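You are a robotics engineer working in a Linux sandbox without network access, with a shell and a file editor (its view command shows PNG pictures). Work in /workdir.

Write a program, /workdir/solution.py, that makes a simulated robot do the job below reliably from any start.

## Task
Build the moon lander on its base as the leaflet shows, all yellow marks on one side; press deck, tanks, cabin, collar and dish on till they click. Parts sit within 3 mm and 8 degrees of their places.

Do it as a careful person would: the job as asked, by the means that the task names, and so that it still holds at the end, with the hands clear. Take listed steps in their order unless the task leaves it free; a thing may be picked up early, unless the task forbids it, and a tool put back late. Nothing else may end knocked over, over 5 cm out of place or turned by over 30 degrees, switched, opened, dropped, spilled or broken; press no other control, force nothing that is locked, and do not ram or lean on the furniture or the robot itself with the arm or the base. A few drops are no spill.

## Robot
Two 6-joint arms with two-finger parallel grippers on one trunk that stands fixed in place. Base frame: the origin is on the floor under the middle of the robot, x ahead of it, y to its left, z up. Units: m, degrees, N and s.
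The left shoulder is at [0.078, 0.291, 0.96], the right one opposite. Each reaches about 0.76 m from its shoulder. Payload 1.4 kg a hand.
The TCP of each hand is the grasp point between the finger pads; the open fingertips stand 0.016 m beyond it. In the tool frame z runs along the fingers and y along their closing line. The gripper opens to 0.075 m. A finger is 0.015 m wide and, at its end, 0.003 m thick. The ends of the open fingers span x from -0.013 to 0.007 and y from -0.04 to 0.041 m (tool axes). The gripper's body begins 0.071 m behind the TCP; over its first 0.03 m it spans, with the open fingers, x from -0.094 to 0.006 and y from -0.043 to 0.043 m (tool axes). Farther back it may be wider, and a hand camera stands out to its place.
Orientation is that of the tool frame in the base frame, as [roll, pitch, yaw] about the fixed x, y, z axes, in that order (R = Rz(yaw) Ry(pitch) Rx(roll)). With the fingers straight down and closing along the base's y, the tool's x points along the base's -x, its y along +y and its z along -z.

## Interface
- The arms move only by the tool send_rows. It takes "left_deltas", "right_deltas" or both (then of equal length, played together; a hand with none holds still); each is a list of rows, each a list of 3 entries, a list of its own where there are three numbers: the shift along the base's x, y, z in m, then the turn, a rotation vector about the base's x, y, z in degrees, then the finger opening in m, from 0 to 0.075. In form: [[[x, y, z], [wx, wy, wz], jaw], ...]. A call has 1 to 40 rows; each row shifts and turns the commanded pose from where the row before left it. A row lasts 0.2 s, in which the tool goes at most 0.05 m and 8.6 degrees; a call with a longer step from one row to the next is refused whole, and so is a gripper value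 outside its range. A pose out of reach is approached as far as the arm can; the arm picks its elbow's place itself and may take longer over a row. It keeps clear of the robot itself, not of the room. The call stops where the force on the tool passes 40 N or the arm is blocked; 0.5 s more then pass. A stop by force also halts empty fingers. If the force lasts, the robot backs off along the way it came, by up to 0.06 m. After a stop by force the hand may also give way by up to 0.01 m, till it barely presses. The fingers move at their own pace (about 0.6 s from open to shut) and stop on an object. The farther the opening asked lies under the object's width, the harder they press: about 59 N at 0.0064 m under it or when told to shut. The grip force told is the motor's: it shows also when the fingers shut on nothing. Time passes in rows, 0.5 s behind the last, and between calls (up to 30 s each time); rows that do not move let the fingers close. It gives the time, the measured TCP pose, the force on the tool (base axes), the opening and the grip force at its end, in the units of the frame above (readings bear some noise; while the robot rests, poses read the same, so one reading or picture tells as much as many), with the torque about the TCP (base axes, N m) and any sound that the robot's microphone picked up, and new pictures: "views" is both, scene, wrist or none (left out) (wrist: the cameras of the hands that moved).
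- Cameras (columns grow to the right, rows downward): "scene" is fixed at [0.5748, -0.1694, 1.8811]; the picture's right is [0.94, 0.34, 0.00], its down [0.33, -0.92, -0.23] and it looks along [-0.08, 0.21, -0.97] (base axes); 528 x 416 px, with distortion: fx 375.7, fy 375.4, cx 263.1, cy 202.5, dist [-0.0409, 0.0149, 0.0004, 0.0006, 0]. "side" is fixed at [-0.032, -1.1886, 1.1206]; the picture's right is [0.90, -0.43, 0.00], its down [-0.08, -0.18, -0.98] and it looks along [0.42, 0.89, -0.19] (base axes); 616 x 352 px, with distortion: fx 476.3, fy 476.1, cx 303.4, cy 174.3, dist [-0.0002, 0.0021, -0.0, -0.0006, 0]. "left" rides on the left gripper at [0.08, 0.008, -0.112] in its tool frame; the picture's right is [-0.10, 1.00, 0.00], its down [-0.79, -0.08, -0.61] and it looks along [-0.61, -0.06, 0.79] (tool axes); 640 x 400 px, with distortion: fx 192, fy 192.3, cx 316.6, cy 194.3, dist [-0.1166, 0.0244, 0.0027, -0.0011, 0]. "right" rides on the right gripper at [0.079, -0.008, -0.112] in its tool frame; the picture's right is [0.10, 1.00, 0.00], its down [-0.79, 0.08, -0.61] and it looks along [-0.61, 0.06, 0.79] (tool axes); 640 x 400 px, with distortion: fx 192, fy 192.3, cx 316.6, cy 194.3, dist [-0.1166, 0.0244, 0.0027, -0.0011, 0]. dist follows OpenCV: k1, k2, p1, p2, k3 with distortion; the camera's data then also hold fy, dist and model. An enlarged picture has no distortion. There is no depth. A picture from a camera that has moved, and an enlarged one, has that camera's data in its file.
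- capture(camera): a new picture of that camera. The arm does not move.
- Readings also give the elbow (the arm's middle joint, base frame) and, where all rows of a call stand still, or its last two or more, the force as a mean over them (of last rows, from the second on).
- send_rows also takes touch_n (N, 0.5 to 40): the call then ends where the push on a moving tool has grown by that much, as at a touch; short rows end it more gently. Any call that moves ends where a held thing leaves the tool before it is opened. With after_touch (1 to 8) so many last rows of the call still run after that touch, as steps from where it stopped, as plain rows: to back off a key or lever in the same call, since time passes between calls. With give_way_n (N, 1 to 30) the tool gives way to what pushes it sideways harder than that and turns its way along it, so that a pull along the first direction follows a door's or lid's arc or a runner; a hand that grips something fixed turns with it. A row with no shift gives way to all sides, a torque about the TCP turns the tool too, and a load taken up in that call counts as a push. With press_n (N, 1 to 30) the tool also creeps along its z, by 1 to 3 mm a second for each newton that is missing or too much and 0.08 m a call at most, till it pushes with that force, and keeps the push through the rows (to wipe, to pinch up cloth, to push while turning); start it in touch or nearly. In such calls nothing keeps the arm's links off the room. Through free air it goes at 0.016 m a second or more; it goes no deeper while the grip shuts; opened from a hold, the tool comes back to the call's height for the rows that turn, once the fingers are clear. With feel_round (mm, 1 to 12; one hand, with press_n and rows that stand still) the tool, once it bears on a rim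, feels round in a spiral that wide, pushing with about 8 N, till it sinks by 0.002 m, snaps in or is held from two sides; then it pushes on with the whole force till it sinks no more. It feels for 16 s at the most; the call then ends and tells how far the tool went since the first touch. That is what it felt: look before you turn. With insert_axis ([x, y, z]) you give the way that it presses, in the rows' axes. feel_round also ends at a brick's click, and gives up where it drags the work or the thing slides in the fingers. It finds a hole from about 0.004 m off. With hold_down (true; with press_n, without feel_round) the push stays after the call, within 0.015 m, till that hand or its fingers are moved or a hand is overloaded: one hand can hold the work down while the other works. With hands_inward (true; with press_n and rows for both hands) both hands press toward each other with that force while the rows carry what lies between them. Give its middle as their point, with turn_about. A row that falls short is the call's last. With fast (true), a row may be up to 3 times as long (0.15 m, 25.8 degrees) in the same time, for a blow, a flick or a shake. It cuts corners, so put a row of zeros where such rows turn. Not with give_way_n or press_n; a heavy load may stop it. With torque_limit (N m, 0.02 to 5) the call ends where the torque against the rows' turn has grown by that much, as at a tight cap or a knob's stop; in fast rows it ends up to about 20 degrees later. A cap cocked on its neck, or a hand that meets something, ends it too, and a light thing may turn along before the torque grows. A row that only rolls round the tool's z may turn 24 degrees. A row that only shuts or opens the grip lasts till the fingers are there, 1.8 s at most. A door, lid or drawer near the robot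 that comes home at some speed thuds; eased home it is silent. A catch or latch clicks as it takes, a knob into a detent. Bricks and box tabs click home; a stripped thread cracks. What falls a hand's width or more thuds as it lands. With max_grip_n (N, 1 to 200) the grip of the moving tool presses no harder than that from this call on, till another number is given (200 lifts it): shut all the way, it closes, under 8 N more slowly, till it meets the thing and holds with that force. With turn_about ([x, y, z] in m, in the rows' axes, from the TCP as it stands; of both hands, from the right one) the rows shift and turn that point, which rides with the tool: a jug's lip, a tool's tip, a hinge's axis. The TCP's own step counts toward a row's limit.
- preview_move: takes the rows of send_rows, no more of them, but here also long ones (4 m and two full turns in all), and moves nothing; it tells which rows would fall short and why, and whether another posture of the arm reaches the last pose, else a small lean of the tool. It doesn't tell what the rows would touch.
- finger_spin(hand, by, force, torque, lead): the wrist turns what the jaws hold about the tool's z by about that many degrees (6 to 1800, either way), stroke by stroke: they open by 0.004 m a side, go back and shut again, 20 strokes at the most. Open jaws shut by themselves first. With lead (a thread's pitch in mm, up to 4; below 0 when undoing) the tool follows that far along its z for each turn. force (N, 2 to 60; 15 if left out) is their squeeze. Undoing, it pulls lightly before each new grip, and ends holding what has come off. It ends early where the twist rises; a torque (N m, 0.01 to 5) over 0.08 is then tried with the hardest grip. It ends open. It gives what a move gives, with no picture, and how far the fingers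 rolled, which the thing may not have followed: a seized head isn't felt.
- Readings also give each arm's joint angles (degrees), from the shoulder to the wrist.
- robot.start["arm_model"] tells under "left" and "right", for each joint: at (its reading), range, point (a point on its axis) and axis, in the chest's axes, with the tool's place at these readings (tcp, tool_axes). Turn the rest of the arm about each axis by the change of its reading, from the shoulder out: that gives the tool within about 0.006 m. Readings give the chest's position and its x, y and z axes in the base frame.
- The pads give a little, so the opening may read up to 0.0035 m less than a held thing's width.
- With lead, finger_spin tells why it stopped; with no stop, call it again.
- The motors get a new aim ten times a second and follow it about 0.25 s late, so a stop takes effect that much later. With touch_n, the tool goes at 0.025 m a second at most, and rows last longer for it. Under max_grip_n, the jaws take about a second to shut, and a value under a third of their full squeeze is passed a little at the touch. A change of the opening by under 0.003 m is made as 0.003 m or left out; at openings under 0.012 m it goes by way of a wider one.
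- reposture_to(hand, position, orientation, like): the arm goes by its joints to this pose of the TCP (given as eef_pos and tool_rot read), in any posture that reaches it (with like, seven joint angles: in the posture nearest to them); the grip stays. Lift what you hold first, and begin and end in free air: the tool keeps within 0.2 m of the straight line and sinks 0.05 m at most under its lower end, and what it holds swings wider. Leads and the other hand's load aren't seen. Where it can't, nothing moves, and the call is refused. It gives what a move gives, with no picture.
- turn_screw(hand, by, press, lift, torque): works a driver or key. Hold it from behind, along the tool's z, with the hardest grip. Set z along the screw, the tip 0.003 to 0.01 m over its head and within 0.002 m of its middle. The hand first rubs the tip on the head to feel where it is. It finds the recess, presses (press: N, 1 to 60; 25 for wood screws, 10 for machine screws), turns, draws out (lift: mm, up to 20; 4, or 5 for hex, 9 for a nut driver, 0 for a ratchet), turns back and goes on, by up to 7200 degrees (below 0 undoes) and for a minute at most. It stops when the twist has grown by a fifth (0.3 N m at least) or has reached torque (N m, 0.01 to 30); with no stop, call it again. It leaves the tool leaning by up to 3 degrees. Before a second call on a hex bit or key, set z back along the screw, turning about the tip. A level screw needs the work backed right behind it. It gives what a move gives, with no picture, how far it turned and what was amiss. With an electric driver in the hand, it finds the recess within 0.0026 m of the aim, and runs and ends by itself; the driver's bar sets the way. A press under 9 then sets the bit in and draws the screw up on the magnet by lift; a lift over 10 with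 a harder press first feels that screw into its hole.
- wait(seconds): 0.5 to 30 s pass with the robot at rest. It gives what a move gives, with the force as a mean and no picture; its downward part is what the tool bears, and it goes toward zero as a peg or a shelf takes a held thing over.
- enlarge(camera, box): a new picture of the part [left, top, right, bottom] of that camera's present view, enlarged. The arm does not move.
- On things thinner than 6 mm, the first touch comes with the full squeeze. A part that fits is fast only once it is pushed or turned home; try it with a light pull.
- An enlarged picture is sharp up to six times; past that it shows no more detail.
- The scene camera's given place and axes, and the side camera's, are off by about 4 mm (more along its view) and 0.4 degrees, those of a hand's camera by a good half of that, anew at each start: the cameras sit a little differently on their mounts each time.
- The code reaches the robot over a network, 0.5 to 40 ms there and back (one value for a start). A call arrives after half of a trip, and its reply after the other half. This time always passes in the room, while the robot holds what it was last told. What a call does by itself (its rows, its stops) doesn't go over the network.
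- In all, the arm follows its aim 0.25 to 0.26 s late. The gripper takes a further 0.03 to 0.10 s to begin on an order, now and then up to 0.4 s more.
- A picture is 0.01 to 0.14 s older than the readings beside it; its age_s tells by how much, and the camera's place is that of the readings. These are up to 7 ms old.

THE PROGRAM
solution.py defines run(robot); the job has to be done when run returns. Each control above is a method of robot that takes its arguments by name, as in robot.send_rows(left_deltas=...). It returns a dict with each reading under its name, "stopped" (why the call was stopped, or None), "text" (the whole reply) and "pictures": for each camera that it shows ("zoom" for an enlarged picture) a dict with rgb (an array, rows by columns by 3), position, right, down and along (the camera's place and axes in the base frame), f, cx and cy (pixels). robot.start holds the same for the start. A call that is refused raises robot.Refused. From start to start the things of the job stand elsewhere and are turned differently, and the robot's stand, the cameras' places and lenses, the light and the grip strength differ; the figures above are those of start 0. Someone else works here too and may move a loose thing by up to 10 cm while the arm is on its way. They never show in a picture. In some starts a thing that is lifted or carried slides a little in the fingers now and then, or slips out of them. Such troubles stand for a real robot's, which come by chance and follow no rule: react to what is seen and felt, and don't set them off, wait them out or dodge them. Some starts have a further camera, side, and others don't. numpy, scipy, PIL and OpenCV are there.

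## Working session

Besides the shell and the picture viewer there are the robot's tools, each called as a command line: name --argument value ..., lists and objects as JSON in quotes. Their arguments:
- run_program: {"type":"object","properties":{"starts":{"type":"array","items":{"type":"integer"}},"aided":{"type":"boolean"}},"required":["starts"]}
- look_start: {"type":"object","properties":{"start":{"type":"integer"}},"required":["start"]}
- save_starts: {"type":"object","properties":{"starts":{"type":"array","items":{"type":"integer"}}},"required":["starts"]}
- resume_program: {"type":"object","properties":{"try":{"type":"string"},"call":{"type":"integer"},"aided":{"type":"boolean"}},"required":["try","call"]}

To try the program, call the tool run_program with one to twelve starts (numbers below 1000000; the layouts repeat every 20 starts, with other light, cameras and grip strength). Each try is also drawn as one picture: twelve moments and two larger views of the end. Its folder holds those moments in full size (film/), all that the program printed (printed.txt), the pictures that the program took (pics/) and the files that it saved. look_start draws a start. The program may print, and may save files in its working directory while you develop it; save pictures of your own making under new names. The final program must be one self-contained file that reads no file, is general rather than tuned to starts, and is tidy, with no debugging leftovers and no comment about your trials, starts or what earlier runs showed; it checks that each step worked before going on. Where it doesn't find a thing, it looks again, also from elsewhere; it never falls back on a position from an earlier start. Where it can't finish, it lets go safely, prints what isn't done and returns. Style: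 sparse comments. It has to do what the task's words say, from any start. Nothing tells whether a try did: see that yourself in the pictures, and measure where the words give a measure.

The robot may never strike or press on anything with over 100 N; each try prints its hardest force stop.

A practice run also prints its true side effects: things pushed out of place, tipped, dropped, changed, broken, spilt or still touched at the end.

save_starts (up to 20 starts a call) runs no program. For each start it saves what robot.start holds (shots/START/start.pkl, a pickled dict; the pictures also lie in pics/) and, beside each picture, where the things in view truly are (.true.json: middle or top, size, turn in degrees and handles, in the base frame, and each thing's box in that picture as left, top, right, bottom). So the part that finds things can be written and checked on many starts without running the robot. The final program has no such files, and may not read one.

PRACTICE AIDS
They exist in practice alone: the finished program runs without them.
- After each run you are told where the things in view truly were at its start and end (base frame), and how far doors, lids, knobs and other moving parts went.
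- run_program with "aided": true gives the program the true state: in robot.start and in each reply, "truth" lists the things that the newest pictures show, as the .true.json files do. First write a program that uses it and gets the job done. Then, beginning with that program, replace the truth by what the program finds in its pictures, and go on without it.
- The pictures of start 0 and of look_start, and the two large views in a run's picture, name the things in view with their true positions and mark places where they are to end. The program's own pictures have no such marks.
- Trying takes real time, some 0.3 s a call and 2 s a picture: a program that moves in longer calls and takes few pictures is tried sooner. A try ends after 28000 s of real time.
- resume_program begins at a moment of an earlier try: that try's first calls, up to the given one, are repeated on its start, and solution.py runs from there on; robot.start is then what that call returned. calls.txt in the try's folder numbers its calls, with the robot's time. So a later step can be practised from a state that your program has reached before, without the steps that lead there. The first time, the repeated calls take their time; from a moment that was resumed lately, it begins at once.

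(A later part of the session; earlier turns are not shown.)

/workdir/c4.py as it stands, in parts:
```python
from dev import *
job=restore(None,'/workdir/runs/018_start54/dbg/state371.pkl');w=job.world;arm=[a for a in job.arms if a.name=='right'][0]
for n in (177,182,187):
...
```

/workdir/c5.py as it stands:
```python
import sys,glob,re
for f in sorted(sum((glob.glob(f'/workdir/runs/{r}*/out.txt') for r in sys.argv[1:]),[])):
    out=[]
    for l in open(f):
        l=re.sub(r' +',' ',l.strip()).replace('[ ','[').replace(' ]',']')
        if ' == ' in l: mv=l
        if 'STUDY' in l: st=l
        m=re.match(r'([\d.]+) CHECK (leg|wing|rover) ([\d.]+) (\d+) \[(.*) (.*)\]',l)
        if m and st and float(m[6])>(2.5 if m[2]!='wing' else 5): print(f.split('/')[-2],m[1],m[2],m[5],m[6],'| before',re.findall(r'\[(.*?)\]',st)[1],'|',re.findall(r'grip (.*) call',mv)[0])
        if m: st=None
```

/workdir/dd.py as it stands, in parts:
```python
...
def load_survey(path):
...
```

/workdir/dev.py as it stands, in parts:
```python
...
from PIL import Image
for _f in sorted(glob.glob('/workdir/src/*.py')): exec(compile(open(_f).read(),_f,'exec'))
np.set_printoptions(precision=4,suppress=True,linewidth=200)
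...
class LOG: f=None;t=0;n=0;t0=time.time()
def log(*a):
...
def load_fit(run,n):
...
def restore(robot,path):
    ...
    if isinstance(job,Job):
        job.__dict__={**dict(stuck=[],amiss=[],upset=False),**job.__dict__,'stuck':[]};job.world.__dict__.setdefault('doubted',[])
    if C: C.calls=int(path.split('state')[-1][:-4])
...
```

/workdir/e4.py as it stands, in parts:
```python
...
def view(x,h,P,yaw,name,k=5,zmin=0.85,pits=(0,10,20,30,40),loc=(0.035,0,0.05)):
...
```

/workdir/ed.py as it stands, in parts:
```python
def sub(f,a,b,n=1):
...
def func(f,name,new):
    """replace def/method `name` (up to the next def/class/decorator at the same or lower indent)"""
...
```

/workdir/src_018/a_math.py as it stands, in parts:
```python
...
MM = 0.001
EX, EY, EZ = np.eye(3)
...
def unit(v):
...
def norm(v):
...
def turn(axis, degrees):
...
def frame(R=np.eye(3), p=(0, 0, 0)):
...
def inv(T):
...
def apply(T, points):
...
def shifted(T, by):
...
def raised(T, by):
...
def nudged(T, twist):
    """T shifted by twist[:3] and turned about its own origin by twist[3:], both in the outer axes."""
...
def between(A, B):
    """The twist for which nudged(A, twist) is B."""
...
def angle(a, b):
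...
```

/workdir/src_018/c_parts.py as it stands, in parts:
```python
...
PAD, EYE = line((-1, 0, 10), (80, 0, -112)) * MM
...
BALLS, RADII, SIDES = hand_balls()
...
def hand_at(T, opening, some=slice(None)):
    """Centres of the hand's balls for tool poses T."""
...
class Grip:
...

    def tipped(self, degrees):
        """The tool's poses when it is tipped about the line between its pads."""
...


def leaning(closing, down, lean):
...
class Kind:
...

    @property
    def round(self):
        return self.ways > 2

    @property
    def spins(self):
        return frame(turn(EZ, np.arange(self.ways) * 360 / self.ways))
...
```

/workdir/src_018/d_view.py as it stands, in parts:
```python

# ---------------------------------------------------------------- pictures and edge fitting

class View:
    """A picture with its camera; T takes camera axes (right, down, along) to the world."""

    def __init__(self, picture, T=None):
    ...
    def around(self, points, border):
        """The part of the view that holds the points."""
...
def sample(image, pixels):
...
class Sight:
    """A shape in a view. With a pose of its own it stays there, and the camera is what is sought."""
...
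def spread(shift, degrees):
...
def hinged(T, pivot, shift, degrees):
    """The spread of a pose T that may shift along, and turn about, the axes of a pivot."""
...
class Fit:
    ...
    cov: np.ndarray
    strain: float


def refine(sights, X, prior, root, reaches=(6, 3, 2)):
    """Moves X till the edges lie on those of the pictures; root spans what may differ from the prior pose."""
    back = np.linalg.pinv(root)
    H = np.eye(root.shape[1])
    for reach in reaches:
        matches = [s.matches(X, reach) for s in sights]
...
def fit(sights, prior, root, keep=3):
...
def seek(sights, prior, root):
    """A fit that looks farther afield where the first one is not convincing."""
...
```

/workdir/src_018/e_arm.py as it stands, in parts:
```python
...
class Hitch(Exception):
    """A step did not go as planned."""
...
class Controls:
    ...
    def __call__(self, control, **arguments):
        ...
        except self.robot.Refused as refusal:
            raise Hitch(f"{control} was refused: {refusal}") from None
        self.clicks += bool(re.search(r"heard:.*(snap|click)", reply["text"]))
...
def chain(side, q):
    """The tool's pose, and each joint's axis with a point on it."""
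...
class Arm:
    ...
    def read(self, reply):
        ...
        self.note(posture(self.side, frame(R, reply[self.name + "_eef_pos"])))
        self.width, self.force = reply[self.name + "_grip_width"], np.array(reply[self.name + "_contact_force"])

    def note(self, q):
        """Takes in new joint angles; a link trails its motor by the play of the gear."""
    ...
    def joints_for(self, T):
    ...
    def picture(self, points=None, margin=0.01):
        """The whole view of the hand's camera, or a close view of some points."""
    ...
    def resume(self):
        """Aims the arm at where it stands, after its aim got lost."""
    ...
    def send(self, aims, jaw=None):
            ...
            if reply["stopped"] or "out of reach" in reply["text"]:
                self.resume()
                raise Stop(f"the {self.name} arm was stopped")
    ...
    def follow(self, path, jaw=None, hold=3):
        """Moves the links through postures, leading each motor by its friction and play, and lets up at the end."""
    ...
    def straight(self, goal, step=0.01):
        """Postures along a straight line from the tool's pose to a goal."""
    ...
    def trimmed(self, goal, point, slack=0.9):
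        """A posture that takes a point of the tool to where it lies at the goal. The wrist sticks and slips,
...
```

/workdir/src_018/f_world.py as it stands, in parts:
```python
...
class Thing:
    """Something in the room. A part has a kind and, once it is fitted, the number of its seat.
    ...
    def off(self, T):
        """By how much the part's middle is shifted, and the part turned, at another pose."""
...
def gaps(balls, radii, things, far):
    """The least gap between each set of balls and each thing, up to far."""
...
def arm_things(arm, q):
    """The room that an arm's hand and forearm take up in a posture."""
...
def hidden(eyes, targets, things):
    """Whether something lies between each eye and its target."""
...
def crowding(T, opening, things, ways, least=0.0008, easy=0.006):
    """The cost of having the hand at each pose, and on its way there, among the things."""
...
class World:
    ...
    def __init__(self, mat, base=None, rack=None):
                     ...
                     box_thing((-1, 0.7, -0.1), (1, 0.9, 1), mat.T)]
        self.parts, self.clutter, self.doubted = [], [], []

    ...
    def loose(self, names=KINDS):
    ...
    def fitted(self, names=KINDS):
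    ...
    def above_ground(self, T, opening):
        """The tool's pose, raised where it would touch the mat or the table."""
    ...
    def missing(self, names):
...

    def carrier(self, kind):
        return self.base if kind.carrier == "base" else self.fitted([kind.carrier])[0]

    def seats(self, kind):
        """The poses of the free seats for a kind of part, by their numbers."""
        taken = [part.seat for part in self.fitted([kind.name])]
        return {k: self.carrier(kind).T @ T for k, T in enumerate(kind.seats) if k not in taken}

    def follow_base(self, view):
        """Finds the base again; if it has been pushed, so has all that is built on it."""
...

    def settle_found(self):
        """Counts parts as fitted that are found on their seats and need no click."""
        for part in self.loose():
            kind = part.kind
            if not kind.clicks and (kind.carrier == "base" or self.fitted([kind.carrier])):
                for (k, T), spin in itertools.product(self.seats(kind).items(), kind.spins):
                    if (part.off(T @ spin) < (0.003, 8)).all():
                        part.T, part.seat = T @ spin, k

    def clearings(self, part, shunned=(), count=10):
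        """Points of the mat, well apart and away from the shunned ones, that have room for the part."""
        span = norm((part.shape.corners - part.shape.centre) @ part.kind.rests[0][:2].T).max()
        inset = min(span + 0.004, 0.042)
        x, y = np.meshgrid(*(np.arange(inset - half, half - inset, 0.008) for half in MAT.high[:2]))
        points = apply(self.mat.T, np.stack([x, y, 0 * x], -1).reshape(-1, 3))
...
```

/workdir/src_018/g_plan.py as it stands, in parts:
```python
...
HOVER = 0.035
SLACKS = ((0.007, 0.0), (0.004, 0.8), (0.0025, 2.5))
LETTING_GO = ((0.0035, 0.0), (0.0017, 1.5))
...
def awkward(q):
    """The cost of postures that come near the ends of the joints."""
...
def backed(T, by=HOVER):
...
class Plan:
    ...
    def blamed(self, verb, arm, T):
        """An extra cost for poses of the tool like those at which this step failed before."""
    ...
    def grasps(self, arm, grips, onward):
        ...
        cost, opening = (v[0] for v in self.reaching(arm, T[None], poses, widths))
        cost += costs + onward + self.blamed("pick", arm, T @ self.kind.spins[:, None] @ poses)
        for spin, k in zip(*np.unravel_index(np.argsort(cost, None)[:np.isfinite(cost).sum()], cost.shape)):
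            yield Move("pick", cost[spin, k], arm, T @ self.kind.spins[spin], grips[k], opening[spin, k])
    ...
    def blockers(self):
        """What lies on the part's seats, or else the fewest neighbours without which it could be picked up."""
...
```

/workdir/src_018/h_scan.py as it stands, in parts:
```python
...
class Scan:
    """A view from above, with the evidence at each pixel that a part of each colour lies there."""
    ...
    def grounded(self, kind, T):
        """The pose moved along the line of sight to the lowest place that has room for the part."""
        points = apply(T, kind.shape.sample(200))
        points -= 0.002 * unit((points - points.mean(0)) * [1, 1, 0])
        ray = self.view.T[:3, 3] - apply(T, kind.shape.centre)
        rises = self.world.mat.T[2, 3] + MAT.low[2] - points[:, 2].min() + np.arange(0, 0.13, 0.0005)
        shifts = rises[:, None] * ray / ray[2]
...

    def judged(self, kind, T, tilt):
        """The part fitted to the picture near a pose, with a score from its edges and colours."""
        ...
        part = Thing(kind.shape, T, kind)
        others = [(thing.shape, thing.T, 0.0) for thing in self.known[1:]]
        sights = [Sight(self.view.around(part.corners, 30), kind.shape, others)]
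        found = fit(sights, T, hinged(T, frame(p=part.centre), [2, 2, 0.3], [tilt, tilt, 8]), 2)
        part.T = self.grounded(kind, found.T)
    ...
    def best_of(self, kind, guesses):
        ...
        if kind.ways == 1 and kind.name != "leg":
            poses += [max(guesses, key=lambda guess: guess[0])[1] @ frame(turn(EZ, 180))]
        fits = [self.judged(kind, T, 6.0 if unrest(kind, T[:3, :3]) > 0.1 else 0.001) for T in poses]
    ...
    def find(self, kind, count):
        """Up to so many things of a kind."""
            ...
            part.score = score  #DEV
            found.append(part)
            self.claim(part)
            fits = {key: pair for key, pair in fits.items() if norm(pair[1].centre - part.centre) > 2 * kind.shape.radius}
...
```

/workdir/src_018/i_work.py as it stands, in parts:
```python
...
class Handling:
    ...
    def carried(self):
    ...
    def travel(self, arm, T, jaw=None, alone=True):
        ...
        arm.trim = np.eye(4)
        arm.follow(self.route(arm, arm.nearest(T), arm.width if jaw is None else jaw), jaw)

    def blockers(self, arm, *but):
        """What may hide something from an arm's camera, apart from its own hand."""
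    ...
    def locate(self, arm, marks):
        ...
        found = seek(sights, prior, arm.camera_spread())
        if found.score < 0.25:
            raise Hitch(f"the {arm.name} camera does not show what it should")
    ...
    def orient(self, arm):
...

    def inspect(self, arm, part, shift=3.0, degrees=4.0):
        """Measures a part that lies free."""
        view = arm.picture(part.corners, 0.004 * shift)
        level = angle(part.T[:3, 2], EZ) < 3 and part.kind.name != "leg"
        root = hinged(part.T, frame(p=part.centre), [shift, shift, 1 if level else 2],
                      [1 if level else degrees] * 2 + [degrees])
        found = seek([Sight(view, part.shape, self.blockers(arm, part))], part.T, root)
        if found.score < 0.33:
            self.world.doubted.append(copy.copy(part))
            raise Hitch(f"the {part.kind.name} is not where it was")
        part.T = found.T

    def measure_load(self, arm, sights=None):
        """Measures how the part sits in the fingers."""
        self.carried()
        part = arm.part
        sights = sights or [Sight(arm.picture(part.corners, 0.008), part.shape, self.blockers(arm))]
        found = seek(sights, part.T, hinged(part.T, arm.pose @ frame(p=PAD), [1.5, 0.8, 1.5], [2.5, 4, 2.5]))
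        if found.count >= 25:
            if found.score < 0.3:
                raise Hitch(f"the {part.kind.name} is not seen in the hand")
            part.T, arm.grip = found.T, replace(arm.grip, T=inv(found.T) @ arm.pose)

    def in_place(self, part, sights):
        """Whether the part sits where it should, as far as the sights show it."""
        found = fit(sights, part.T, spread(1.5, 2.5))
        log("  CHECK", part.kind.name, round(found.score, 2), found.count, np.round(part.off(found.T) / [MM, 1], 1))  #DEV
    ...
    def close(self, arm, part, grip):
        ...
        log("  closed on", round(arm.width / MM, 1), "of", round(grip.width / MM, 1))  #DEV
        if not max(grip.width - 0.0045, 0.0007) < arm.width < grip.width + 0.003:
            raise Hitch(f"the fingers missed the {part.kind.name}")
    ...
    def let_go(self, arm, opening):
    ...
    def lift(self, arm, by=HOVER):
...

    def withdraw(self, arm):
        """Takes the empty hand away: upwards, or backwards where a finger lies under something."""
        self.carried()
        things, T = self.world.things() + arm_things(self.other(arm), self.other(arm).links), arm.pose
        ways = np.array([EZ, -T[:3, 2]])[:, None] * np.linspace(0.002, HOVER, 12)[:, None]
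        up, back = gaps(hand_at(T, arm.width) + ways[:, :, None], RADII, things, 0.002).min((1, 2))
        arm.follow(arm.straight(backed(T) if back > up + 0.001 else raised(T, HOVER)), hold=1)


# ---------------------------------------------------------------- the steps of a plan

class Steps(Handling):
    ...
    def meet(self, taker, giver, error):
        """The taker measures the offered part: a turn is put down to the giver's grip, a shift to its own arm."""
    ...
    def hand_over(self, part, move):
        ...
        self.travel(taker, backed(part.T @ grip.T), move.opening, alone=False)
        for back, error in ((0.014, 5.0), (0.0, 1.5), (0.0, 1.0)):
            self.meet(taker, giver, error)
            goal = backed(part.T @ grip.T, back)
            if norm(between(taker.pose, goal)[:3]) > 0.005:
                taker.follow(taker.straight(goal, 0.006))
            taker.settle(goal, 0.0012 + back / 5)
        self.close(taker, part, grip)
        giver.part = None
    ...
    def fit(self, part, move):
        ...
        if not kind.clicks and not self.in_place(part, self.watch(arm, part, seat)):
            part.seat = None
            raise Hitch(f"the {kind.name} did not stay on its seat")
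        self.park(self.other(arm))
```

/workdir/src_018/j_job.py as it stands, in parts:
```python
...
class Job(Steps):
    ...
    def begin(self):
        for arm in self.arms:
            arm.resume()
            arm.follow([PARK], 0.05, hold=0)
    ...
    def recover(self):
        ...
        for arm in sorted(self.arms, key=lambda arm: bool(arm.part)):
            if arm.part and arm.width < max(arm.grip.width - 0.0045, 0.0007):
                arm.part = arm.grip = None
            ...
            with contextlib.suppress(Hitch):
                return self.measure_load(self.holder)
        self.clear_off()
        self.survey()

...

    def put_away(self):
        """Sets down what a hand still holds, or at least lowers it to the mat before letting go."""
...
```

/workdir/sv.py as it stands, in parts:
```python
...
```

```bash
cd /workdir; cat > /tmp/e.py <<'E'
import sys;sys.path.insert(0,'/workdir')
from ed import *
# --- arm
func('src/e_arm.py','resume','''
    def aim_at(self, aim):
        """Sets the arm's aim outright: the sum of many rows drifts, and a stop loses it."""
        T, self.aim = chain(self.side, aim)[0], aim
        angles = Rotation.from_matrix(T[:3, :3]).as_euler("xyz", degrees=True)
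        with contextlib.suppress(Hitch):
            self.read(self.robot("reposture_to", hand=self.name, position=T[:3, 3].tolist(),
                                 orientation=angles.tolist(), like=self.readings))
''')
sub('src/e_arm.py','self.resume()','self.aim_at(self.q)',2)
sub('src/j_job.py','arm.resume()','arm.aim_at(arm.q)')
sub('src/e_arm.py','''reply[self.name + "_contact_force"])
''','''reply[self.name + "_contact_force"])
        self.readings = [float(value) for value in reply[self.name + "_joint angles"]]
''')
sub('src/e_arm.py','''            raise Hitch(f"{control} was refused''','''            log("NOTE refused", control, refusal)  #DEV
            raise Hitch(f"{control} was refused''')
func('src/e_arm.py','settle','''
    def settle(self, goal, within, tries=6):
        """Corrects the hand till its pads are near their goal, less strictly each time; gives the miss that is left."""
        for attempt in range(tries + 1):
            miss = between(self.pose @ frame(p=PAD), goal @ frame(p=PAD))
            log("  settle", np.round(miss[:3] / MM, 1), np.round(np.degrees(miss[3:]), 1))  #DEV
            if norm(miss[:3]) < within + 0.0003 * attempt and np.degrees(norm(miss[3:])) < 2 + 0.2 * attempt or attempt == tries:
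                return norm(miss[:3])
            q = self.trimmed(goal, PAD)
            self.follow([np.where(abs(q - self.links) < 0.07, self.links, q)])
''')
# --- fitting helper
open('/workdir/src/d_view.py','a').write('''

def reversed_marks(sights, T):
    """Whether the marks of a shape that is otherwise alike on both sides show it turned half round."""
    this, other = (refine(sights, X, X, spread(0.3, 0.3), (2,)) for X in (T, T @ HALF_TURN))
    return other.support > this.support + 5
''')
sub('src/d_view.py','''    strain: float

''','''    strain: float

    @property
    def support(self):
        """Grows with the edges that are found, and shrinks with those that are missing."""
        return self.count * (self.score - 0.3)

''')
sub('src/d_view.py','''# ---------------------------------------------------------------- pictures and edge fitting
''','''# ---------------------------------------------------------------- pictures and edge fitting

HALF_TURN = frame(turn(EZ, 180))

''')
sub('src/c_parts.py','''    @property
    def spins(self):''','''    @property
    def marked(self):
        return self.name in ("deck", "cabin")

    @property
    def spins(self):''')
# --- world
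func('src/f_world.py','carrier','''
    def carrier(self, kind):
        return self.base if kind.carrier == "base" else next(iter(self.fitted([kind.carrier])), None)
''')
func('src/f_world.py','seats','''
    def seats(self, kind):
        """The poses of the free seats for a kind of part, by their numbers."""
        carrier, taken = self.carrier(kind), [part.seat for part in self.fitted([kind.name])]
        return {k: carrier.T @ T for k, T in enumerate(kind.seats) if carrier and k not in taken}
''')
func('src/f_world.py','settle_found','''
    def settle_found(self):
        """Counts parts as fitted that are found on their seats and need no click, unless they were just seen askew."""
        for part in self.loose():
            kind = part.kind
            for (k, T), spin in itertools.product(self.seats(kind).items(), kind.spins):
                if not kind.clicks and (kind, k) not in self.askew and (part.off(T @ spin) < (0.003, 8)).all():
                    part.T, part.seat = T @ spin, k
        self.askew = []

    def unseat(self, part):
        self.askew.append((part.kind, part.seat))
        part.seat = None
''')
sub('src/f_world.py','self.parts, self.clutter, self.doubted = [], [], []','self.parts, self.clutter, self.doubted, self.askew = [], [], [], []')
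sub('src/j_job.py','''                part.seat = None
''','''                self.world.unseat(part)
''')
sub('src/i_work.py','''            part.seat = None
            raise''','''            self.world.unseat(part)
            raise''')
# --- scan
sub('src/h_scan.py','''        """The pose moved along the line of sight to the lowest place that has room for the part."""
        points = apply(T, kind.shape.sample(200))
        points -= 0.002 * unit((points - points.mean(0)) * [1, 1, 0])
        ray = self.view.T[:3, 3] - apply(T, kind.shape.centre)
''','''        """The pose moved along the line of sight onto a free seat, or else to the lowest place that has room for the part."""
        centre, points = apply(T, kind.shape.centre), apply(T, kind.shape.sample(200))
        ray = self.view.T[:3, 3] - centre
        for seat, spin in itertools.product(self.world.seats(kind).values(), kind.spins[:1 if kind.round else 2]):
            seated = Thing(kind.shape, seat @ spin, kind)
            there = shifted(T, ray * (seated.centre - centre)[2] / ray[2])
            if (seated.off(there) < (0.007, 15)).all():
                return there
        points -= 0.002 * unit((points - points.mean(0)) * [1, 1, 0])
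''')
sub('src/h_scan.py','''    def judged(self, kind, T, tilt):''','''    def sights(self, part):
        return [Sight(self.view.around(part.corners, 30), part.shape, [(thing.shape, thing.T, 0.0) for thing in self.known[1:]])]

    def judged(self, kind, T, tilt):''')
sub('src/h_scan.py','''        others = [(thing.shape, thing.T, 0.0) for thing in self.known[1:]]
        sights = [Sight(self.view.around(part.corners, 30), kind.shape, others)]
        found = fit(sights, T,''','''        found = fit(self.sights(part), T,''')
sub('src/h_scan.py','''[1] @ frame(turn(EZ, 180))]''','''[1] @ HALF_TURN]''')
sub('src/h_scan.py','''            found.append(part)
''','''            if kind.marked and reversed_marks(self.sights(part), part.T):
                part.T = part.T @ HALF_TURN
            found.append(part)
''')
# --- plan
sub('src/g_plan.py','SLACKS = ((0.007, 0.0), (0.004, 0.8), (0.0025, 2.5))','SLACKS = ((0.011, 0.0), (0.007, 0.3), (0.004, 1.1), (0.0025, 2.8))')
sub('src/g_plan.py','''        cost += costs + onward + self.blamed("pick", arm, T @ self.kind.spins[:, None] @ poses)
''','''        tools = T @ self.kind.spins[:, None] @ poses
        cost += costs + onward + self.blamed("pick", arm, tools)
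        tools = tools[np.isfinite(cost)]
        targets = np.stack([tools[:, :3, 3], np.broadcast_to(self.part.centre + 0.003 * EZ, (len(tools), 3))])
        cost[np.isfinite(cost)] += 1.2 * hidden(apply(tools, EYE[None])[:, 0], targets, self.things).sum(0)
''')
# --- work
sub('src/i_work.py','''arm.width if jaw is None else jaw), jaw)
''','''arm.width if jaw is None else jaw), jaw)
        arm.aim_at(arm.aim)
''')
sub('src/i_work.py','if found.score < 0.25:','if found.score < 0.25 or found.score * found.count < 20:')
func('src/i_work.py','inspect','''
    def inspect(self, arm, part, shift=3.0, degrees=4.0):
        """Measures a part that lies free, and gives the sights of it."""
        sights = [Sight(arm.picture(part.corners, 0.004 * shift), part.shape, self.blockers(arm, part))]
        level = angle(part.T[:3, 2], EZ) < 3 and part.kind.name != "leg"
        root = hinged(part.T, frame(p=part.centre), [shift, shift, 1 if level else 2],
                      [1 if level else degrees] * 2 + [degrees])
        found = seek(sights, part.T, root)
        if found.count >= 30:
            if found.score < 0.33:
                self.world.doubted.append(copy.copy(part))
                raise Hitch(f"the {part.kind.name} is not where it was")
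            part.T = found.T
        return sights

    def search_hand(self, arm, pivot):
        """Looks for a part that has swung about the line between the pads, or rolled about its strut."""
        part = arm.part
        axes = [pivot[:3, 1]] + [part.T[:3, :3] @ unit(ANKLE - KNEE)] * (part.kind.name == "leg" and arm.grip.width < 0.007)
        poses = [frame(turn(axis, degrees), pivot[:3, 3]) @ shifted(part.T, -pivot[:3, 3])
                 for axis in axes for degrees in range(-108, 109, 12)]
        sights = [Sight(arm.picture(np.vstack(apply(np.array(poses), part.shape.corners))), part.shape, self.blockers(arm))]
        return max((fit(sights, T, hinged(T, pivot, [2, 0.8, 2], 5), 1) for T in poses), key=lambda found: found.support)
''')
func('src/i_work.py','measure_load','''
    def measure_load(self, arm, sights=None):
        """Measures how the part sits in the fingers."""
        self.carried()
        part, pivot = arm.part, arm.pose @ frame(p=PAD)
        found = seek(sights or [Sight(arm.picture(part.corners, 0.008), part.shape, self.blockers(arm))],
                     part.T, hinged(part.T, pivot, [1.5, 0.8, 1.5], [2.5, 4, 2.5]))
        if found.count >= 25:
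            if found.score < 0.42 and not sights:
                found = max(found, self.search_hand(arm, pivot), key=lambda f: f.score - 0.15 * (f is not found))
            if found.score < 0.3:
                raise Hitch(f"the {part.kind.name} is not seen in the hand")
            part.T, arm.grip = found.T, replace(arm.grip, T=inv(found.T) @ arm.pose)
''')
sub('src/i_work.py','max(grip.width - 0.0045, 0.0007)','grip.least')
sub('src/j_job.py','max(arm.grip.width - 0.0045, 0.0007)','arm.grip.least')
sub('src/c_parts.py','''    def tipped(self''','''    @property
    def least(self):
        """The least opening that can be read while the part is held."""
        return max(self.width - 0.0045, 0.0003)

    def tipped(self''')
func('src/i_work.py','withdraw','''
    def withdraw(self, arm):
        """Takes the empty hand away, upwards or backwards, whichever gets it clear sooner."""
        self.carried()
        things, T = self.world.things() + arm_things(self.other(arm), self.other(arm).links), arm.pose
        ways = unit(np.linspace(EZ, -T[:3, 2], 3))
        gap = gaps(hand_at(T, arm.width) + ways[:, None, None] * np.linspace(0.002, HOVER, 12)[:, None, None], RADII, things, 0.005)
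        way = ways[(((0.005 - gap) ** 2).sum((1, 2)) + [0, 2e-6, 4e-6]).argmin()]
        log("  NOTE withdraw", np.round(((0.005 - gap) ** 2).sum((1, 2)) * 1e6), np.round(gap.min((1, 2)) / MM, 1)) if way[2] < 0.999 else 0  #DEV
        arm.follow(arm.straight(shifted(T, HOVER * way)), hold=1)
''')
func('src/i_work.py','pick','''
    def grasp_pose(self, part, move):
        """The tool's pose for a grip; among obstacles the hand does not follow all of a part's unforeseen turn."""
        goal, shares = part.T @ move.grip.T @ frame(p=PAD), np.array([0, 0.5, 1])
        back = between(goal, move.T @ move.grip.T) * [0, 0, 0, 1, 1, 1]
        T = np.array([self.world.above_ground(nudged(goal, share * back) @ frame(p=-PAD), move.opening) for share in shares])
        cost = crowding(T, np.full(3, move.opening), self.world.things(part), np.zeros((1, 3, 3))) + awkward(move.arm.joints_for(T))
        return T[(np.minimum(cost, 50 - 10 * shares) + 10 * norm(back) * shares).argmin()]

    def pick(self, part, move):
        arm, part.T = move.arm, move.T
        self.travel(arm, raised(part.T @ move.grip.T, HOVER), move.opening)
        self.orient(arm)
        sights = self.inspect(arm, part)
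        if part.kind.marked and reversed_marks(sights, part.T):
            part.T, move = part.T @ HALF_TURN, replace(move, T=move.T @ HALF_TURN, grip=replace(move.grip, T=HALF_TURN @ move.grip.T))
        for _ in range(3):
            goal = self.grasp_pose(part, move)
            tips, points = apply(goal, 0.016 * EZ), apply(part.T, part.shape.sample(200))
            top = points[norm((points - tips)[:, :2]) < move.opening / 2 + 0.012, 2].max(initial=tips[2])
            over = raised(goal, min(top - tips[2] + 0.006, HOVER - 0.004))
            arm.follow(arm.straight(over, 0.007))
            arm.settle(over, max((move.opening - move.grip.width) / 5, 0.0015), 3)
            arm.follow(arm.straight(raised(goal, 0.003), 0.007))
            self.inspect(arm, part, 1.5, 2.0)
            if arm.settle(self.grasp_pose(part, move), 0.002) < 0.0055:
                break
            log("NOTE pick again")  #DEV
        self.close(arm, part, move.grip)
        self.lift(arm)
        self.measure_load(arm)
''')
sub('src/i_work.py','''        for back, error in ((0.014, 5.0), (0.0, 1.5), (0.0, 1.0)):
            self.meet(taker, giver, error)
            goal = backed(part.T @ grip.T, back)
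            if norm(between(taker.pose, goal)[:3]) > 0.005:
                taker.follow(taker.straight(goal, 0.006))
            taker.settle(goal, 0.0012 + back / 5)
''','''        for _ in range(3):
            if all(self.draw_near(taker, giver, backed(grip.T, back), error, 0.0012 + back / 15) < 0.0055
                   for back, error in ((0.017, 5.0), (0.0, 1.5), (0.0, 1.0))):
                break
            log("NOTE hand over again")  #DEV
''')
func('src/i_work.py','meet','''
    def draw_near(self, taker, giver, hold, error, within):
        """The taker measures the offered part and moves to a pose in its axes; gives the miss that is left.
        A turn of the part is put down to the giver's grip, a shift to the taker's arm."""
        part, pivot = giver.part, giver.pose @ frame(p=PAD)
        sight = Sight(taker.picture(part.corners, 0.004 * error + 0.004), part.shape, self.blockers(taker, part))
        found = seek([sight], part.T, hinged(part.T, pivot, error, error))
        if found.score < 0.33:
            raise Hitch(f"the {taker.name} camera does not show the {part.kind.name}")
        moved = apply(found.T @ inv(part.T), pivot[:3, 3]) - pivot[:3, 3]
        taker.trim, part.T = shifted(taker.trim, -moved), shifted(found.T, -moved)
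        giver.grip = replace(giver.grip, T=inv(part.T) @ giver.pose)
        if norm(between(taker.pose, part.T @ hold)[:3]) > 0.005:
            taker.follow(taker.straight(part.T @ hold, 0.006))
        return taker.settle(part.T @ hold, within, 4)
''')
# --- job
sub('src/j_job.py','''                return self.measure_load(self.holder)
''','''                return self.measure_load(self.holder)
            self.lay_down(self.holder)
''')
func('src/j_job.py','put_away','''
    def lay_down(self, arm):
        """Lowers whatever the hand holds to a free spot of the mat, and lets go of it."""
        for point in self.world.clearings(arm.part):
            T = frame(leaning(EY, -EZ, 20))
            low = np.vstack([hand_at(T, arm.width), apply(T @ inv(arm.grip.T), arm.part.shape.corners)])[:, 2].min()
            with contextlib.suppress(Hitch):
                self.travel(arm, shifted(T, point + (HOVER - low) * EZ))
                self.lift(arm, 0.003 - HOVER)
                self.let_go(arm, arm.width + 0.012)
                return self.lift(arm)

    def put_away(self):
        """Sets down what a hand still holds."""
        with contextlib.suppress(Hitch):
            self.plan = None
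            self.persist(lambda: self.holder and self.advance(()), lambda: not self.holder, 2)
        if self.holder:
            self.lay_down(self.holder)
''')
sub('dev.py',"job.world.__dict__.setdefault('doubted',[])","job.world.__dict__.setdefault('doubted',[]);job.world.__dict__.setdefault('askew',[])\n        for a in job.arms*bool(robot): a.readings=robot.start.get(a.name+'_joint angles')")
E
python /tmp/e.py && sed -n 56,59p src/a_math.py; cat p3.py | head -40
```

```text
def apply(T, points):
    return points @ np.swapaxes(T[..., :3, :3], -1, -2) + (T[..., None, :3, 3] if T.ndim > 2 else T[:3, 3])


from sv import *
class R_: pass
def found_world(s):
    fs=glob.glob(f'/workdir/runs/*_start{s}/dbg/state*.pkl')
    if fs:
        run=sorted(fs)[0].rsplit('/',1)[0]
        w=restore(None,min(glob.glob(run+'/state*.pkl'),key=lambda f:int(f.split('state')[-1][:-4]))).world
        if not w.missing(KINDS) and not w.fitted() and all(getattr(p,'score',2)>.85 for p in w.parts):
            w2=World(w.mat,w.base,w.rack);w2.parts=w.parts;w2.clutter=[c for c in w.clutter if c.shape.high[2]>.2 and c.shape.high[0]<.05];return w2
    M=survey(s)['mat'];w2=World(Thing(MAT,M),Thing(BASE,M@frame(p=[.03,0,0])),Thing(RACK,M@frame(p=[.115,-.27,0])))
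    w2.clutter=[box_thing((0,-.3,0),(.01,.25,.25),M@frame(turn(EY,35),[.2,0,-.009]))]
    w2.parts=[Thing(KINDS[n].shape,T,KINDS[n]) for n,T in pickle.load(open(f'v/parts{s}.pkl','rb'))];return w2
def make_job(s):
    r=R_();r.start=pickle.load(open(f'shots/{s%20}/start.pkl','rb'));job=Job(r);job.world=found_world(s);return job
def sim(s,only=None):
    job=make_job(s);w=job.world;out=[]
    for step in STEPS:
        while w.loose(step):
            t0=time.process_time();txt=[];seat=None;m=None;part=max(w.loose(step),key=lambda p:p.centre[2]);tl=None
            if not only or part.kind.name in only:
              for n in range(12):
                try: m=job.next_move(step)
                except Hitch:
                    m=None;part=job.holder.part if job.holder else part;txt.append(f'NONE@{part.centre.round(2)}');break
                part=job.plan.part;T=m.T@m.grip.T;lean=angle(T[:3,2],-EZ);tl=angle(part.T[:3,2],EZ) if tl is None else tl
                txt.append(f"{m.verb[0]}{m.arm.name[0].upper()}"+('*' if m.grip.cost>=2 and not m.grip.firm and m.verb=='pick' else '')+(f"<{part.kind.name}>" if job.plan.aside and m.verb=='pick' else '')+(f"{m.cost:.0f}" if n==0 or m.verb=='fit' else '')+(f"/{lean:.0f}" if m.verb=='fit' else ''))
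                for a in job.arms: a.part=a.grip=None
                if m.verb=='fit': seat=m.seat;break
                part.T=m.T
                if m.verb!='set down': m.arm.part,m.arm.grip=part,m.grip
              for a in job.arms: a.part=a.grip=None
              if len(txt)>3 or m is None or m.cost>3 or only or '*' in txt[0]: out.append(f"{part.kind.name[:2]}{tl or 0:.0f}:{'-'.join(txt)}"+(f"({time.process_time()-t0:.0f}s)" if time.process_time()-t0>6 else ''))
            S=w.seats(part.kind);seat=list(S)[0] if seat is None else seat;part.T=S[seat];part.seat=seat
    print(s,w.base.T[:2,3].round(2),' '.join(out),flush=True)
if __name__=='__main__':
  for s in eval(sys.argv[1]): sim(s,sys.argv[2:])
```

```bash
cd /workdir; cat > c8.py <<'E'
from dev import *
from dd import *
f=sorted(glob.glob('runs/018_start65/dbg/state*.pkl'),key=lambda s:int(s.split('state')[-1][:-4]))[-1]
w=restore(None,f).world;whole=load_survey('018_start65/dbg/survey1289.pkl');w.parts=w.fitted();LOG.f=sys.stdout
scan=Scan(whole,w,w.fixtures+w.fitted())
for n in SEARCH_ORDER: w.parts+=scan.find(KINDS[n],w.missing([n]))
w.settle_found();print([(p.kind.name,p.centre.round(3)) for p in w.loose()])
LOG.f=None
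S,prior,root,X=load_fit('018_start54',191)
job=restore(None,'runs/018_start54/dbg/state434.pkl');arm=job.holder
T=S[0].view.T@inv(arm.mount);pivot=T@frame(p=PAD)
axes=[pivot[:3,1],prior[:3,:3]@unit(ANKLE-KNEE)]
poses=[frame(turn(a,d),pivot[:3,3])@shifted(prior,-pivot[:3,3]) for a in axes for d in range(-108,109,12)]
t=time.process_time();F=[fit(S,T,hinged(T,pivot,[2,.8,2],5),1) for T in poses];print([(round(f.score,2),round(f.support)) for f in F if f.support>0],time.process_time()-t)
E
python c8.py 2>&1 | cut -c1-250; time python p3.py "[54,25,56]"
```

```text
   0.0   found wing 1.58 [0.85 0.79 0.06] [0.6  1.11 0.3  0.32 0.23] [1.58]
   0.0   found dish 1.78 [0.82 0.96 0.  ] [-0.11 -0.13  0.26  0.53  0.88  1.07] [1.78]
   0.0   found collar 1.6 [0.8 0.8 0. ] [-0.07 -0.09  0.09  0.25  0.8   0.22] [1.6]
[('dish', array([ 0.577, -0.401,  0.756])), ('collar', array([ 0.595, -0.342,  0.755]))]
[(np.float64(0.3), 1), (np.float64(0.5), 45), (np.float64(0.54), 55), (np.float64(0.41), 27)] 1.1233223889999993
54 [0.49 0.09] le96:pR10-sR-pR-fR0/50
25 [ 0.61 -0.06] le90:pR9-sR-pR-fR0/50 le91:pR10-sR-pL-fL0/50 le98:pR17-sR-pL-hR-fR0/40 or0:pL5-sL-pR-fR0/40 wh0:pL8-sL-pR-fR2/45 ca0:pL4-sL-pR-fR0/40
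56 [ 0.6 -0. ] le92:pR9-sR-pR-fR0/50 le92:pR13-sR-pL-fL0/50 ca12:pL*8-sL-pL-fL0/40(13s)
real	0m47.272s
user	0m46.579s
sys	0m0.238s
```

```bash
cd /workdir; cat solution.py
```

```text
import sys;sys.path.insert(0,'/workdir')
import dev
def run(robot): dev.dev_run(robot,maxh=6)
```

run_program --starts '[62,59,85,47,64,74,50]'

```text
start 62: the program ran to its end; ended at 1214 s after 933 calls; force stops 0; side effects: none; picture: runs/019_start62/film.png
truly, at the start (base frame, m): engine bell middle [0.422, 0.117, 0.766], turned 92.0 degrees; landing leg middle [0.665, -0.148, 0.783], turned -180.0 degrees; landing leg middle [0.654, -0.206, 0.758], turned -151.0 degrees; landing leg middle [0.602, -0.311, 0.758], turned -84.0 degrees; landing leg middle [0.456, -0.241, 0.758], turned 72.0 degrees; solar wing middle [0.534, -0.095, 0.756], turned -17.0 degrees; solar wing middle [0.429, -0.038, 0.756], turned 87.0 degrees; moon rover middle [0.467, -0.309, 0.758], turned 17.0 degrees; descent deck middle [0.635, 0.245, 0.774], turned -90.0 degrees; orange lander tank middle [0.608, 0.422, 0.763], turned 8.0 degrees; orange lander tank middle [0.515, 0.263, 0.763], turned 1.0 degrees; white lander tank middle [0.414, 0.44, 0.763], turned 107.0 degrees; white lander tank middle [0.411, 0.269, 0.763], turned 100.0 degrees; crew cabin middle [0.469, 0.357, 0.772], turned -155.0 degrees; docking collar middle [0.54, -0.216, 0.759], turned -129.0 degrees; dish antenna middle [0.548, -0.343, 0.761], turned 120.0 degrees
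truly, at the end (base frame, m): engine bell middle [0.601, 0.05, 0.79], turned 162.0 degrees; landing leg middle [0.55, -0.001, 0.799], turned -135.0 degrees; landing leg middle [0.652, -0.001, 0.799], turned -45.0 degrees; landing leg middle [0.651, 0.101, 0.799], turned 46.0 degrees; landing leg middle [0.55, 0.1, 0.799], turned 136.0 degrees; solar wing middle [0.601, 0.127, 0.86], turned 90.0 degrees; solar wing middle [0.601, -0.027, 0.86], turned -90.0 degrees; moon rover middle [0.524, 0.05, 0.774], turned 90.0 degrees; descent deck middle [0.601, 0.05, 0.833], turned -90.0 degrees; orange lander tank middle [0.601, 0.09, 0.833], turned -34.0 degrees; orange lander tank middle [0.601, 0.01, 0.833], turned 42.0 degrees; white lander tank middle [0.561, 0.05, 0.833], turned 94.0 degrees; white lander tank middle [0.641, 0.05, 0.833], turned 149.0 degrees; crew cabin middle [0.601, 0.05, 0.873], turned -90.0 degrees; docking collar middle [0.601, 0.05, 0.9], turned -65.0 degrees; dish antenna middle [0.601, 0.05, 0.916], turned 123.0 degrees
The lander is built.

start 59: the program ran to its end; ended at 1156 s after 922 calls; force stops 0; side effects: none; picture: runs/019_start59/film.png
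truly, at the start (base frame, m): engine bell middle [0.365, 0.045, 0.766], turned -90.0 degrees; landing leg middle [0.565, -0.298, 0.783], turned -180.0 degrees; landing leg middle [0.565, -0.346, 0.783], turned -180.0 degrees; landing leg middle [0.565, -0.394, 0.783], turned -180.0 degrees; landing leg middle [0.557, -0.5, 0.754], turned -5.0 degrees; solar wing middle [0.333, -0.282, 0.756], turned -103.0 degrees; solar wing middle [0.47, -0.279, 0.756], turned -73.0 degrees; moon rover middle [0.427, -0.397, 0.758], turned -163.0 degrees; descent deck middle [0.535, 0.095, 0.774], turned -90.0 degrees; orange lander tank middle [0.626, 0.223, 0.763], turned 105.0 degrees; orange lander tank middle [0.289, 0.094, 0.752], turned 89.0 degrees; white lander tank middle [0.317, 0.25, 0.763], turned -169.0 degrees; white lander tank middle [0.406, 0.13, 0.763], turned 13.0 degrees; crew cabin middle [0.39, 0.358, 0.763], turned -140.0 degrees; docking collar middle [0.379, -0.424, 0.759], turned 89.0 degrees; dish antenna middle [0.463, -0.474, 0.761], turned 44.0 degrees
truly, at the end (base frame, m): engine bell middle [0.5, -0.1, 0.79], turned 162.0 degrees; landing leg middle [0.45, -0.049, 0.799], turned 135.0 degrees; landing leg middle [0.551, -0.151, 0.799], turned -46.0 degrees; landing leg middle [0.449, -0.15, 0.799], turned -136.0 degrees; landing leg middle [0.551, -0.049, 0.799], turned 46.0 degrees; solar wing middle [0.501, -0.023, 0.86], turned 90.0 degrees; solar wing middle [0.5, -0.177, 0.86], turned -90.0 degrees; moon rover middle [0.424, -0.1, 0.774], turned -90.0 degrees; descent deck middle [0.501, -0.1, 0.833], turned -90.0 degrees; orange lander tank middle [0.501, -0.06, 0.833], turned 46.0 degrees; orange lander tank middle [0.501, -0.14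, 0.833], turned -113.0 degrees; white lander tank middle [0.541, -0.1, 0.833], turned 99.0 degrees; white lander tank middle [0.461, -0.1, 0.833], turned -85.0 degrees; crew cabin middle [0.501, -0.1, 0.873], turned -90.0 degrees; docking collar middle [0.501, -0.1, 0.9], turned 129.0 degrees; dish antenna middle [0.501, -0.1, 0.916], turned 163.0 degrees
Trying again: the white tank is not where it was
The lander is built.

start 85: the program ran to its end; ended at 1338 s after 969 calls; force stops 0; side effects: none; picture: runs/019_start85/film.png
truly, at the start (base frame, m): engine bell middle [0.465, 0.095, 0.766], turned -90.0 degrees; landing leg middle [0.482, -0.396, 0.758], turned -22.0 degrees; landing leg middle [0.611, -0.269, 0.758], turned 40.0 degrees; landing leg middle [0.543, -0.229, 0.758], turned -124.0 degrees; landing leg middle [0.625, -0.44, 0.754], turned 0.0 degrees; solar wing middle [0.434, -0.055, 0.756], turned 110.0 degrees; solar wing middle [0.456, -0.206, 0.756], turned -94.0 degrees; moon rover middle [0.457, -0.35, 0.758], turned -55.0 degrees; descent deck middle [0.635, 0.145, 0.774], turned -90.0 degrees; orange lander tank middle [0.672, 0.286, 0.763], turned 121.0 degrees; orange lander tank middle [0.542, 0.199, 0.763], turned 47.0 degrees; white lander tank middle [0.47, 0.447, 0.754], turned -161.0 degrees; white lander tank middle [0.436, 0.151, 0.763], turned 151.0 degrees; crew cabin middle [0.605, 0.389, 0.763], turned -153.0 degrees; docking collar middle [0.597, -0.336, 0.759], turned 125.0 degrees; dish antenna middle [0.58, -0.395, 0.761], turned -90.0 degrees
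truly, at the end (base frame, m): engine bell middle [0.6, -0.05, 0.79], turned -108.0 degrees; landing leg middle [0.652, 0.001, 0.799], turned 45.0 degrees; landing leg middle [0.55, 0.001, 0.799], turned 135.0 degrees; landing leg middle [0.548, -0.099, 0.799], turned -142.0 degrees; landing leg middle [0.651, -0.1, 0.799], turned -46.0 degrees; solar wing middle [0.601, 0.028, 0.86], turned 90.0 degrees; solar wing middle [0.6, -0.127, 0.86], turned -90.0 degrees; moon rover middle [0.524, -0.05, 0.774], turned -90.0 degrees; descent deck middle [0.601, -0.05, 0.833], turned -90.0 degrees; orange lander tank middle [0.601, -0.09, 0.833], turned 47.0 degrees; orange lander tank middle [0.601, -0.01, 0.833], turned 47.0 degrees; white lander tank middle [0.641, -0.05, 0.833], turned 169.0 degrees; white lander tank middle [0.561, -0.05, 0.833], turned 135.0 degrees; crew cabin middle [0.601, -0.05, 0.873], turned -90.0 degrees; docking collar middle [0.601, -0.05, 0.9], turned 96.0 degrees; dish antenna middle [0.601, -0.05, 0.916], turned -110.0 degrees
Trying again: the collar is not where it was
The lander is built.

start 47: the program ran to its end; ended at 1464 s after 1091 calls; force stops 0; side effects: none; picture: runs/019_start47/film.png
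truly, at the start (base frame, m): engine bell middle [0.514, 0.172, 0.766], turned 145.0 degrees; landing leg middle [0.568, -0.359, 0.758], turned -131.0 degrees; landing leg middle [0.665, -0.246, 0.783], turned -180.0 degrees; landing leg middle [0.473, -0.251, 0.758], turned -69.0 degrees; landing leg middle [0.647, -0.345, 0.758], turned 11.0 degrees; solar wing middle [0.501, -0.153, 0.756], turned -179.0 degrees; solar wing middle [0.432, -0.066, 0.756], turned -33.0 degrees; moon rover middle [0.548, -0.221, 0.758], turned 164.0 degrees; descent deck middle [0.656, 0.212, 0.774], turned -12.0 degrees; orange lander tank middle [0.651, 0.443, 0.754], turned -158.0 degrees; orange lander tank middle [0.432, 0.18, 0.763], turned -105.0 degrees; white lander tank middle [0.391, 0.342, 0.753], turned 82.0 degrees; white lander tank middle [0.458, 0.272, 0.763], turned -77.0 degrees; crew cabin middle [0.551, 0.496, 0.763], turned 175.0 degrees; docking collar middle [0.653, -0.295, 0.759], turned 168.0 degrees; dish antenna middle [0.468, -0.377, 0.761], turned -128.0 degrees
truly, at the end (base frame, m): engine bell middle [0.601, 0.0, 0.79], turned 133.0 degrees; landing leg middle [0.654, 0.049, 0.799], turned 38.0 degrees; landing leg middle [0.55, -0.051, 0.799], turned -136.0 degrees; landing leg middle [0.652, -0.051, 0.799], turned -45.0 degrees; landing leg middle [0.55, 0.05, 0.799], turned 136.0 degrees; solar wing middle [0.601, -0.077, 0.86], turned -90.0 degrees; solar wing middle [0.601, 0.077, 0.86], turned 90.0 degrees; moon rover middle [0.524, 0.0, 0.774], turned 90.0 degrees; descent deck middle [0.601, 0.0, 0.833], turned -90.0 degrees; orange lander tank middle [0.601, 0.04, 0.833], turned 152.0 degrees; orange lander tank middle [0.601,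 -0.04, 0.833], turned -127.0 degrees; white lander tank middle [0.641, 0.0, 0.833], turned 12.0 degrees; white lander tank middle [0.561, 0.0, 0.833], turned -88.0 degrees; crew cabin middle [0.601, 0.0, 0.873], turned -90.0 degrees; docking collar middle [0.601, 0.0, 0.9], turned -162.0 degrees; dish antenna middle [0.601, 0.0, 0.916], turned -68.0 degrees
Trying again: the cabin is not where it was
The lander is built.

start 64: the program ran to its end; ended at 1311 s after 968 calls; force stops 0; side effects: none; picture: runs/019_start64/film.png
truly, at the start (base frame, m): engine bell middle [0.505, 0.28, 0.766], turned 10.0 degrees; landing leg middle [0.513, -0.113, 0.758], turned -107.0 degrees; landing leg middle [0.665, -0.146, 0.783], turned -180.0 degrees; landing leg middle [0.457, -0.082, 0.758], turned -127.0 degrees; landing leg middle [0.577, -0.308, 0.754], turned 19.0 degrees; solar wing middle [0.422, -0.004, 0.756], turned -105.0 degrees; solar wing middle [0.427, 0.126, 0.756], turned 145.0 degrees; moon rover middle [0.471, -0.24, 0.758], turned 53.0 degrees; descent deck middle [0.653, 0.312, 0.774], turned 12.0 degrees; orange lander tank middle [0.383, 0.473, 0.753], turned 88.0 degrees; orange lander tank middle [0.387, 0.296, 0.753], turned 90.0 degrees; white lander tank middle [0.477, 0.596, 0.754], turned 80.0 degrees; white lander tank middle [0.512, 0.347, 0.763], turned 175.0 degrees; crew cabin middle [0.67, 0.506, 0.772], turned 53.0 degrees; docking collar middle [0.565, -0.217, 0.759], turned 7.0 degrees; dish antenna middle [0.494, -0.324, 0.755], turned -157.0 degrees
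truly, at the end (base frame, m): engine bell middle [0.6, 0.1, 0.79], turned 61.0 degrees; landing leg middle [0.651, 0.049, 0.799], turned -46.0 degrees; landing leg middle [0.55, 0.05, 0.799], turned -135.0 degrees; landing leg middle [0.55, 0.151, 0.799], turned 134.0 degrees; landing leg middle [0.651, 0.151, 0.799], turned 46.0 degrees; solar wing middle [0.6, 0.023, 0.86], turned -90.0 degrees; solar wing middle [0.601, 0.177, 0.86], turned 90.0 degrees; moon rover middle [0.523, 0.1, 0.774], turned 90.0 degrees; descent deck middle [0.601, 0.1, 0.833], turned -90.0 degrees; orange lander tank middle [0.601, 0.14, 0.833], turned 152.0 degrees; orange lander tank middle [0.6, 0.06, 0.833], turned -65.0 degrees; white lander tank middle [0.641, 0.1, 0.833], turned 56.0 degrees; white lander tank middle [0.561, 0.101, 0.833], turned 151.0 degrees; crew cabin middle [0.601, 0.1, 0.873], turned -90.0 degrees; docking collar middle [0.601, 0.1, 0.9], turned -46.0 degrees; dish antenna middle [0.601, 0.1, 0.916], turned 0.0 degrees
The lander is built.

start 74: the program ran to its end; ended at 1378 s after 1080 calls; force stops 0; side effects: none; picture: runs/019_start74/film.png
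truly, at the start (base frame, m): engine bell middle [0.349, 0.268, 0.766], turned 29.0 degrees; landing leg middle [0.545, -0.182, 0.76], turned 161.0 degrees; landing leg middle [0.532, -0.211, 0.758], turned -24.0 degrees; landing leg middle [0.593, -0.301, 0.754], turned -163.0 degrees; landing leg middle [0.378, -0.296, 0.754], turned 57.0 degrees; solar wing middle [0.48, -0.086, 0.756], turned -90.0 degrees; solar wing middle [0.336, -0.1, 0.756], turned 112.0 degrees; moon rover middle [0.411, -0.097, 0.758], turned -34.0 degrees; descent deck middle [0.535, 0.295, 0.774], turned -90.0 degrees; orange lander tank middle [0.402, 0.445, 0.763], turned -59.0 degrees; orange lander tank middle [0.434, 0.291, 0.763], turned 94.0 degrees; white lander tank middle [0.473, 0.46, 0.763], turned -110.0 degrees; white lander tank middle [0.349, 0.347, 0.763], turned -171.0 degrees; crew cabin middle [0.564, 0.478, 0.772], turned -55.0 degrees; docking collar middle [0.457, -0.189, 0.759], turned -162.0 degrees; dish antenna middle [0.471, -0.278, 0.761], turned -32.0 degrees
truly, at the end (base frame, m): engine bell middle [0.5, 0.1, 0.79], turned 109.0 degrees; landing leg middle [0.551, 0.049, 0.799], turned -45.0 degrees; landing leg middle [0.45, 0.151, 0.799], turned 135.0 degrees; landing leg middle [0.551, 0.151, 0.799], turned 45.0 degrees; landing leg middle [0.45, 0.05, 0.799], turned -137.0 degrees; solar wing middle [0.501, 0.023, 0.86], turned -90.0 degrees; solar wing middle [0.5, 0.177, 0.86], turned 90.0 degrees; moon rover middle [0.423, 0.1, 0.774], turned -90.0 degrees; descent deck middle [0.501, 0.1, 0.833], turned -90.0 degrees; orange lander tank middle [0.501, 0.14, 0.833], turned 114.0 degrees; orange lander tank middle [0.501, 0.06, 0.833],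 turned -12.0 degrees; white lander tank middle [0.461, 0.1, 0.833], turned -119.0 degrees; white lander tank middle [0.541, 0.1, 0.833], turned 169.0 degrees; crew cabin middle [0.501, 0.1, 0.873], turned -90.0 degrees; docking collar middle [0.501, 0.1, 0.9], turned -105.0 degrees; dish antenna middle [0.501, 0.1, 0.916], turned 5.0 degrees
Trying again: there is no way on with the leg
The lander is built.

start 50: the program ran to its end; ended at 1249 s after 993 calls; force stops 0; side effects: none; picture: runs/019_start50/film.png
truly, at the start (base frame, m): engine bell middle [0.394, 0.144, 0.766], turned 147.0 degrees; landing leg middle [0.615, -0.198, 0.783], turned -180.0 degrees; landing leg middle [0.414, -0.182, 0.758], turned -98.0 degrees; landing leg middle [0.568, -0.255, 0.758], turned 20.0 degrees; landing leg middle [0.465, -0.408, 0.754], turned 51.0 degrees; solar wing middle [0.555, -0.141, 0.756], turned -2.0 degrees; solar wing middle [0.391, -0.04, 0.756], turned 78.0 degrees; moon rover middle [0.413, -0.298, 0.758], turned 113.0 degrees; descent deck middle [0.585, 0.195, 0.774], turned -90.0 degrees; orange lander tank middle [0.46, 0.396, 0.763], turned 123.0 degrees; orange lander tank middle [0.475, 0.235, 0.763], turned -90.0 degrees; white lander tank middle [0.391, 0.427, 0.754], turned -112.0 degrees; white lander tank middle [0.403, 0.223, 0.763], turned -102.0 degrees; crew cabin middle [0.575, 0.409, 0.771], turned -137.0 degrees; docking collar middle [0.591, -0.387, 0.759], turned -112.0 degrees; dish antenna middle [0.517, -0.272, 0.761], turned 86.0 degrees
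truly, at the end (base frame, m): engine bell middle [0.55, 0.0, 0.79], turned 138.0 degrees; landing leg middle [0.5, -0.05, 0.799], turned -136.0 degrees; landing leg middle [0.601, 0.051, 0.799], turned 47.0 degrees; landing leg middle [0.5, 0.051, 0.799], turned 135.0 degrees; landing leg middle [0.601, -0.051, 0.799], turned -45.0 degrees; solar wing middle [0.552, -0.077, 0.86], turned -89.0 degrees; solar wing middle [0.549, 0.077, 0.86], turned 91.0 degrees; moon rover middle [0.473, 0.0, 0.774], turned 89.0 degrees; descent deck middle [0.551, 0.0, 0.833], turned -90.0 degrees; orange lander tank middle [0.551, -0.04, 0.833], turned 151.0 degrees; orange lander tank middle [0.551, 0.04, 0.833], turned -130.0 degrees; white lander tank middle [0.591, 0.0, 0.833], turned -168.0 degrees; white lander tank middle [0.511, 0.0, 0.833], turned -111.0 degrees; crew cabin middle [0.551, 0.0, 0.873], turned -89.0 degrees; docking collar middle [0.551, 0.0, 0.9], turned -128.0 degrees; dish antenna middle [0.551, 0.0, 0.916], turned 64.0 degrees
Trying again: the wing is not where it was
The lander is built.
```

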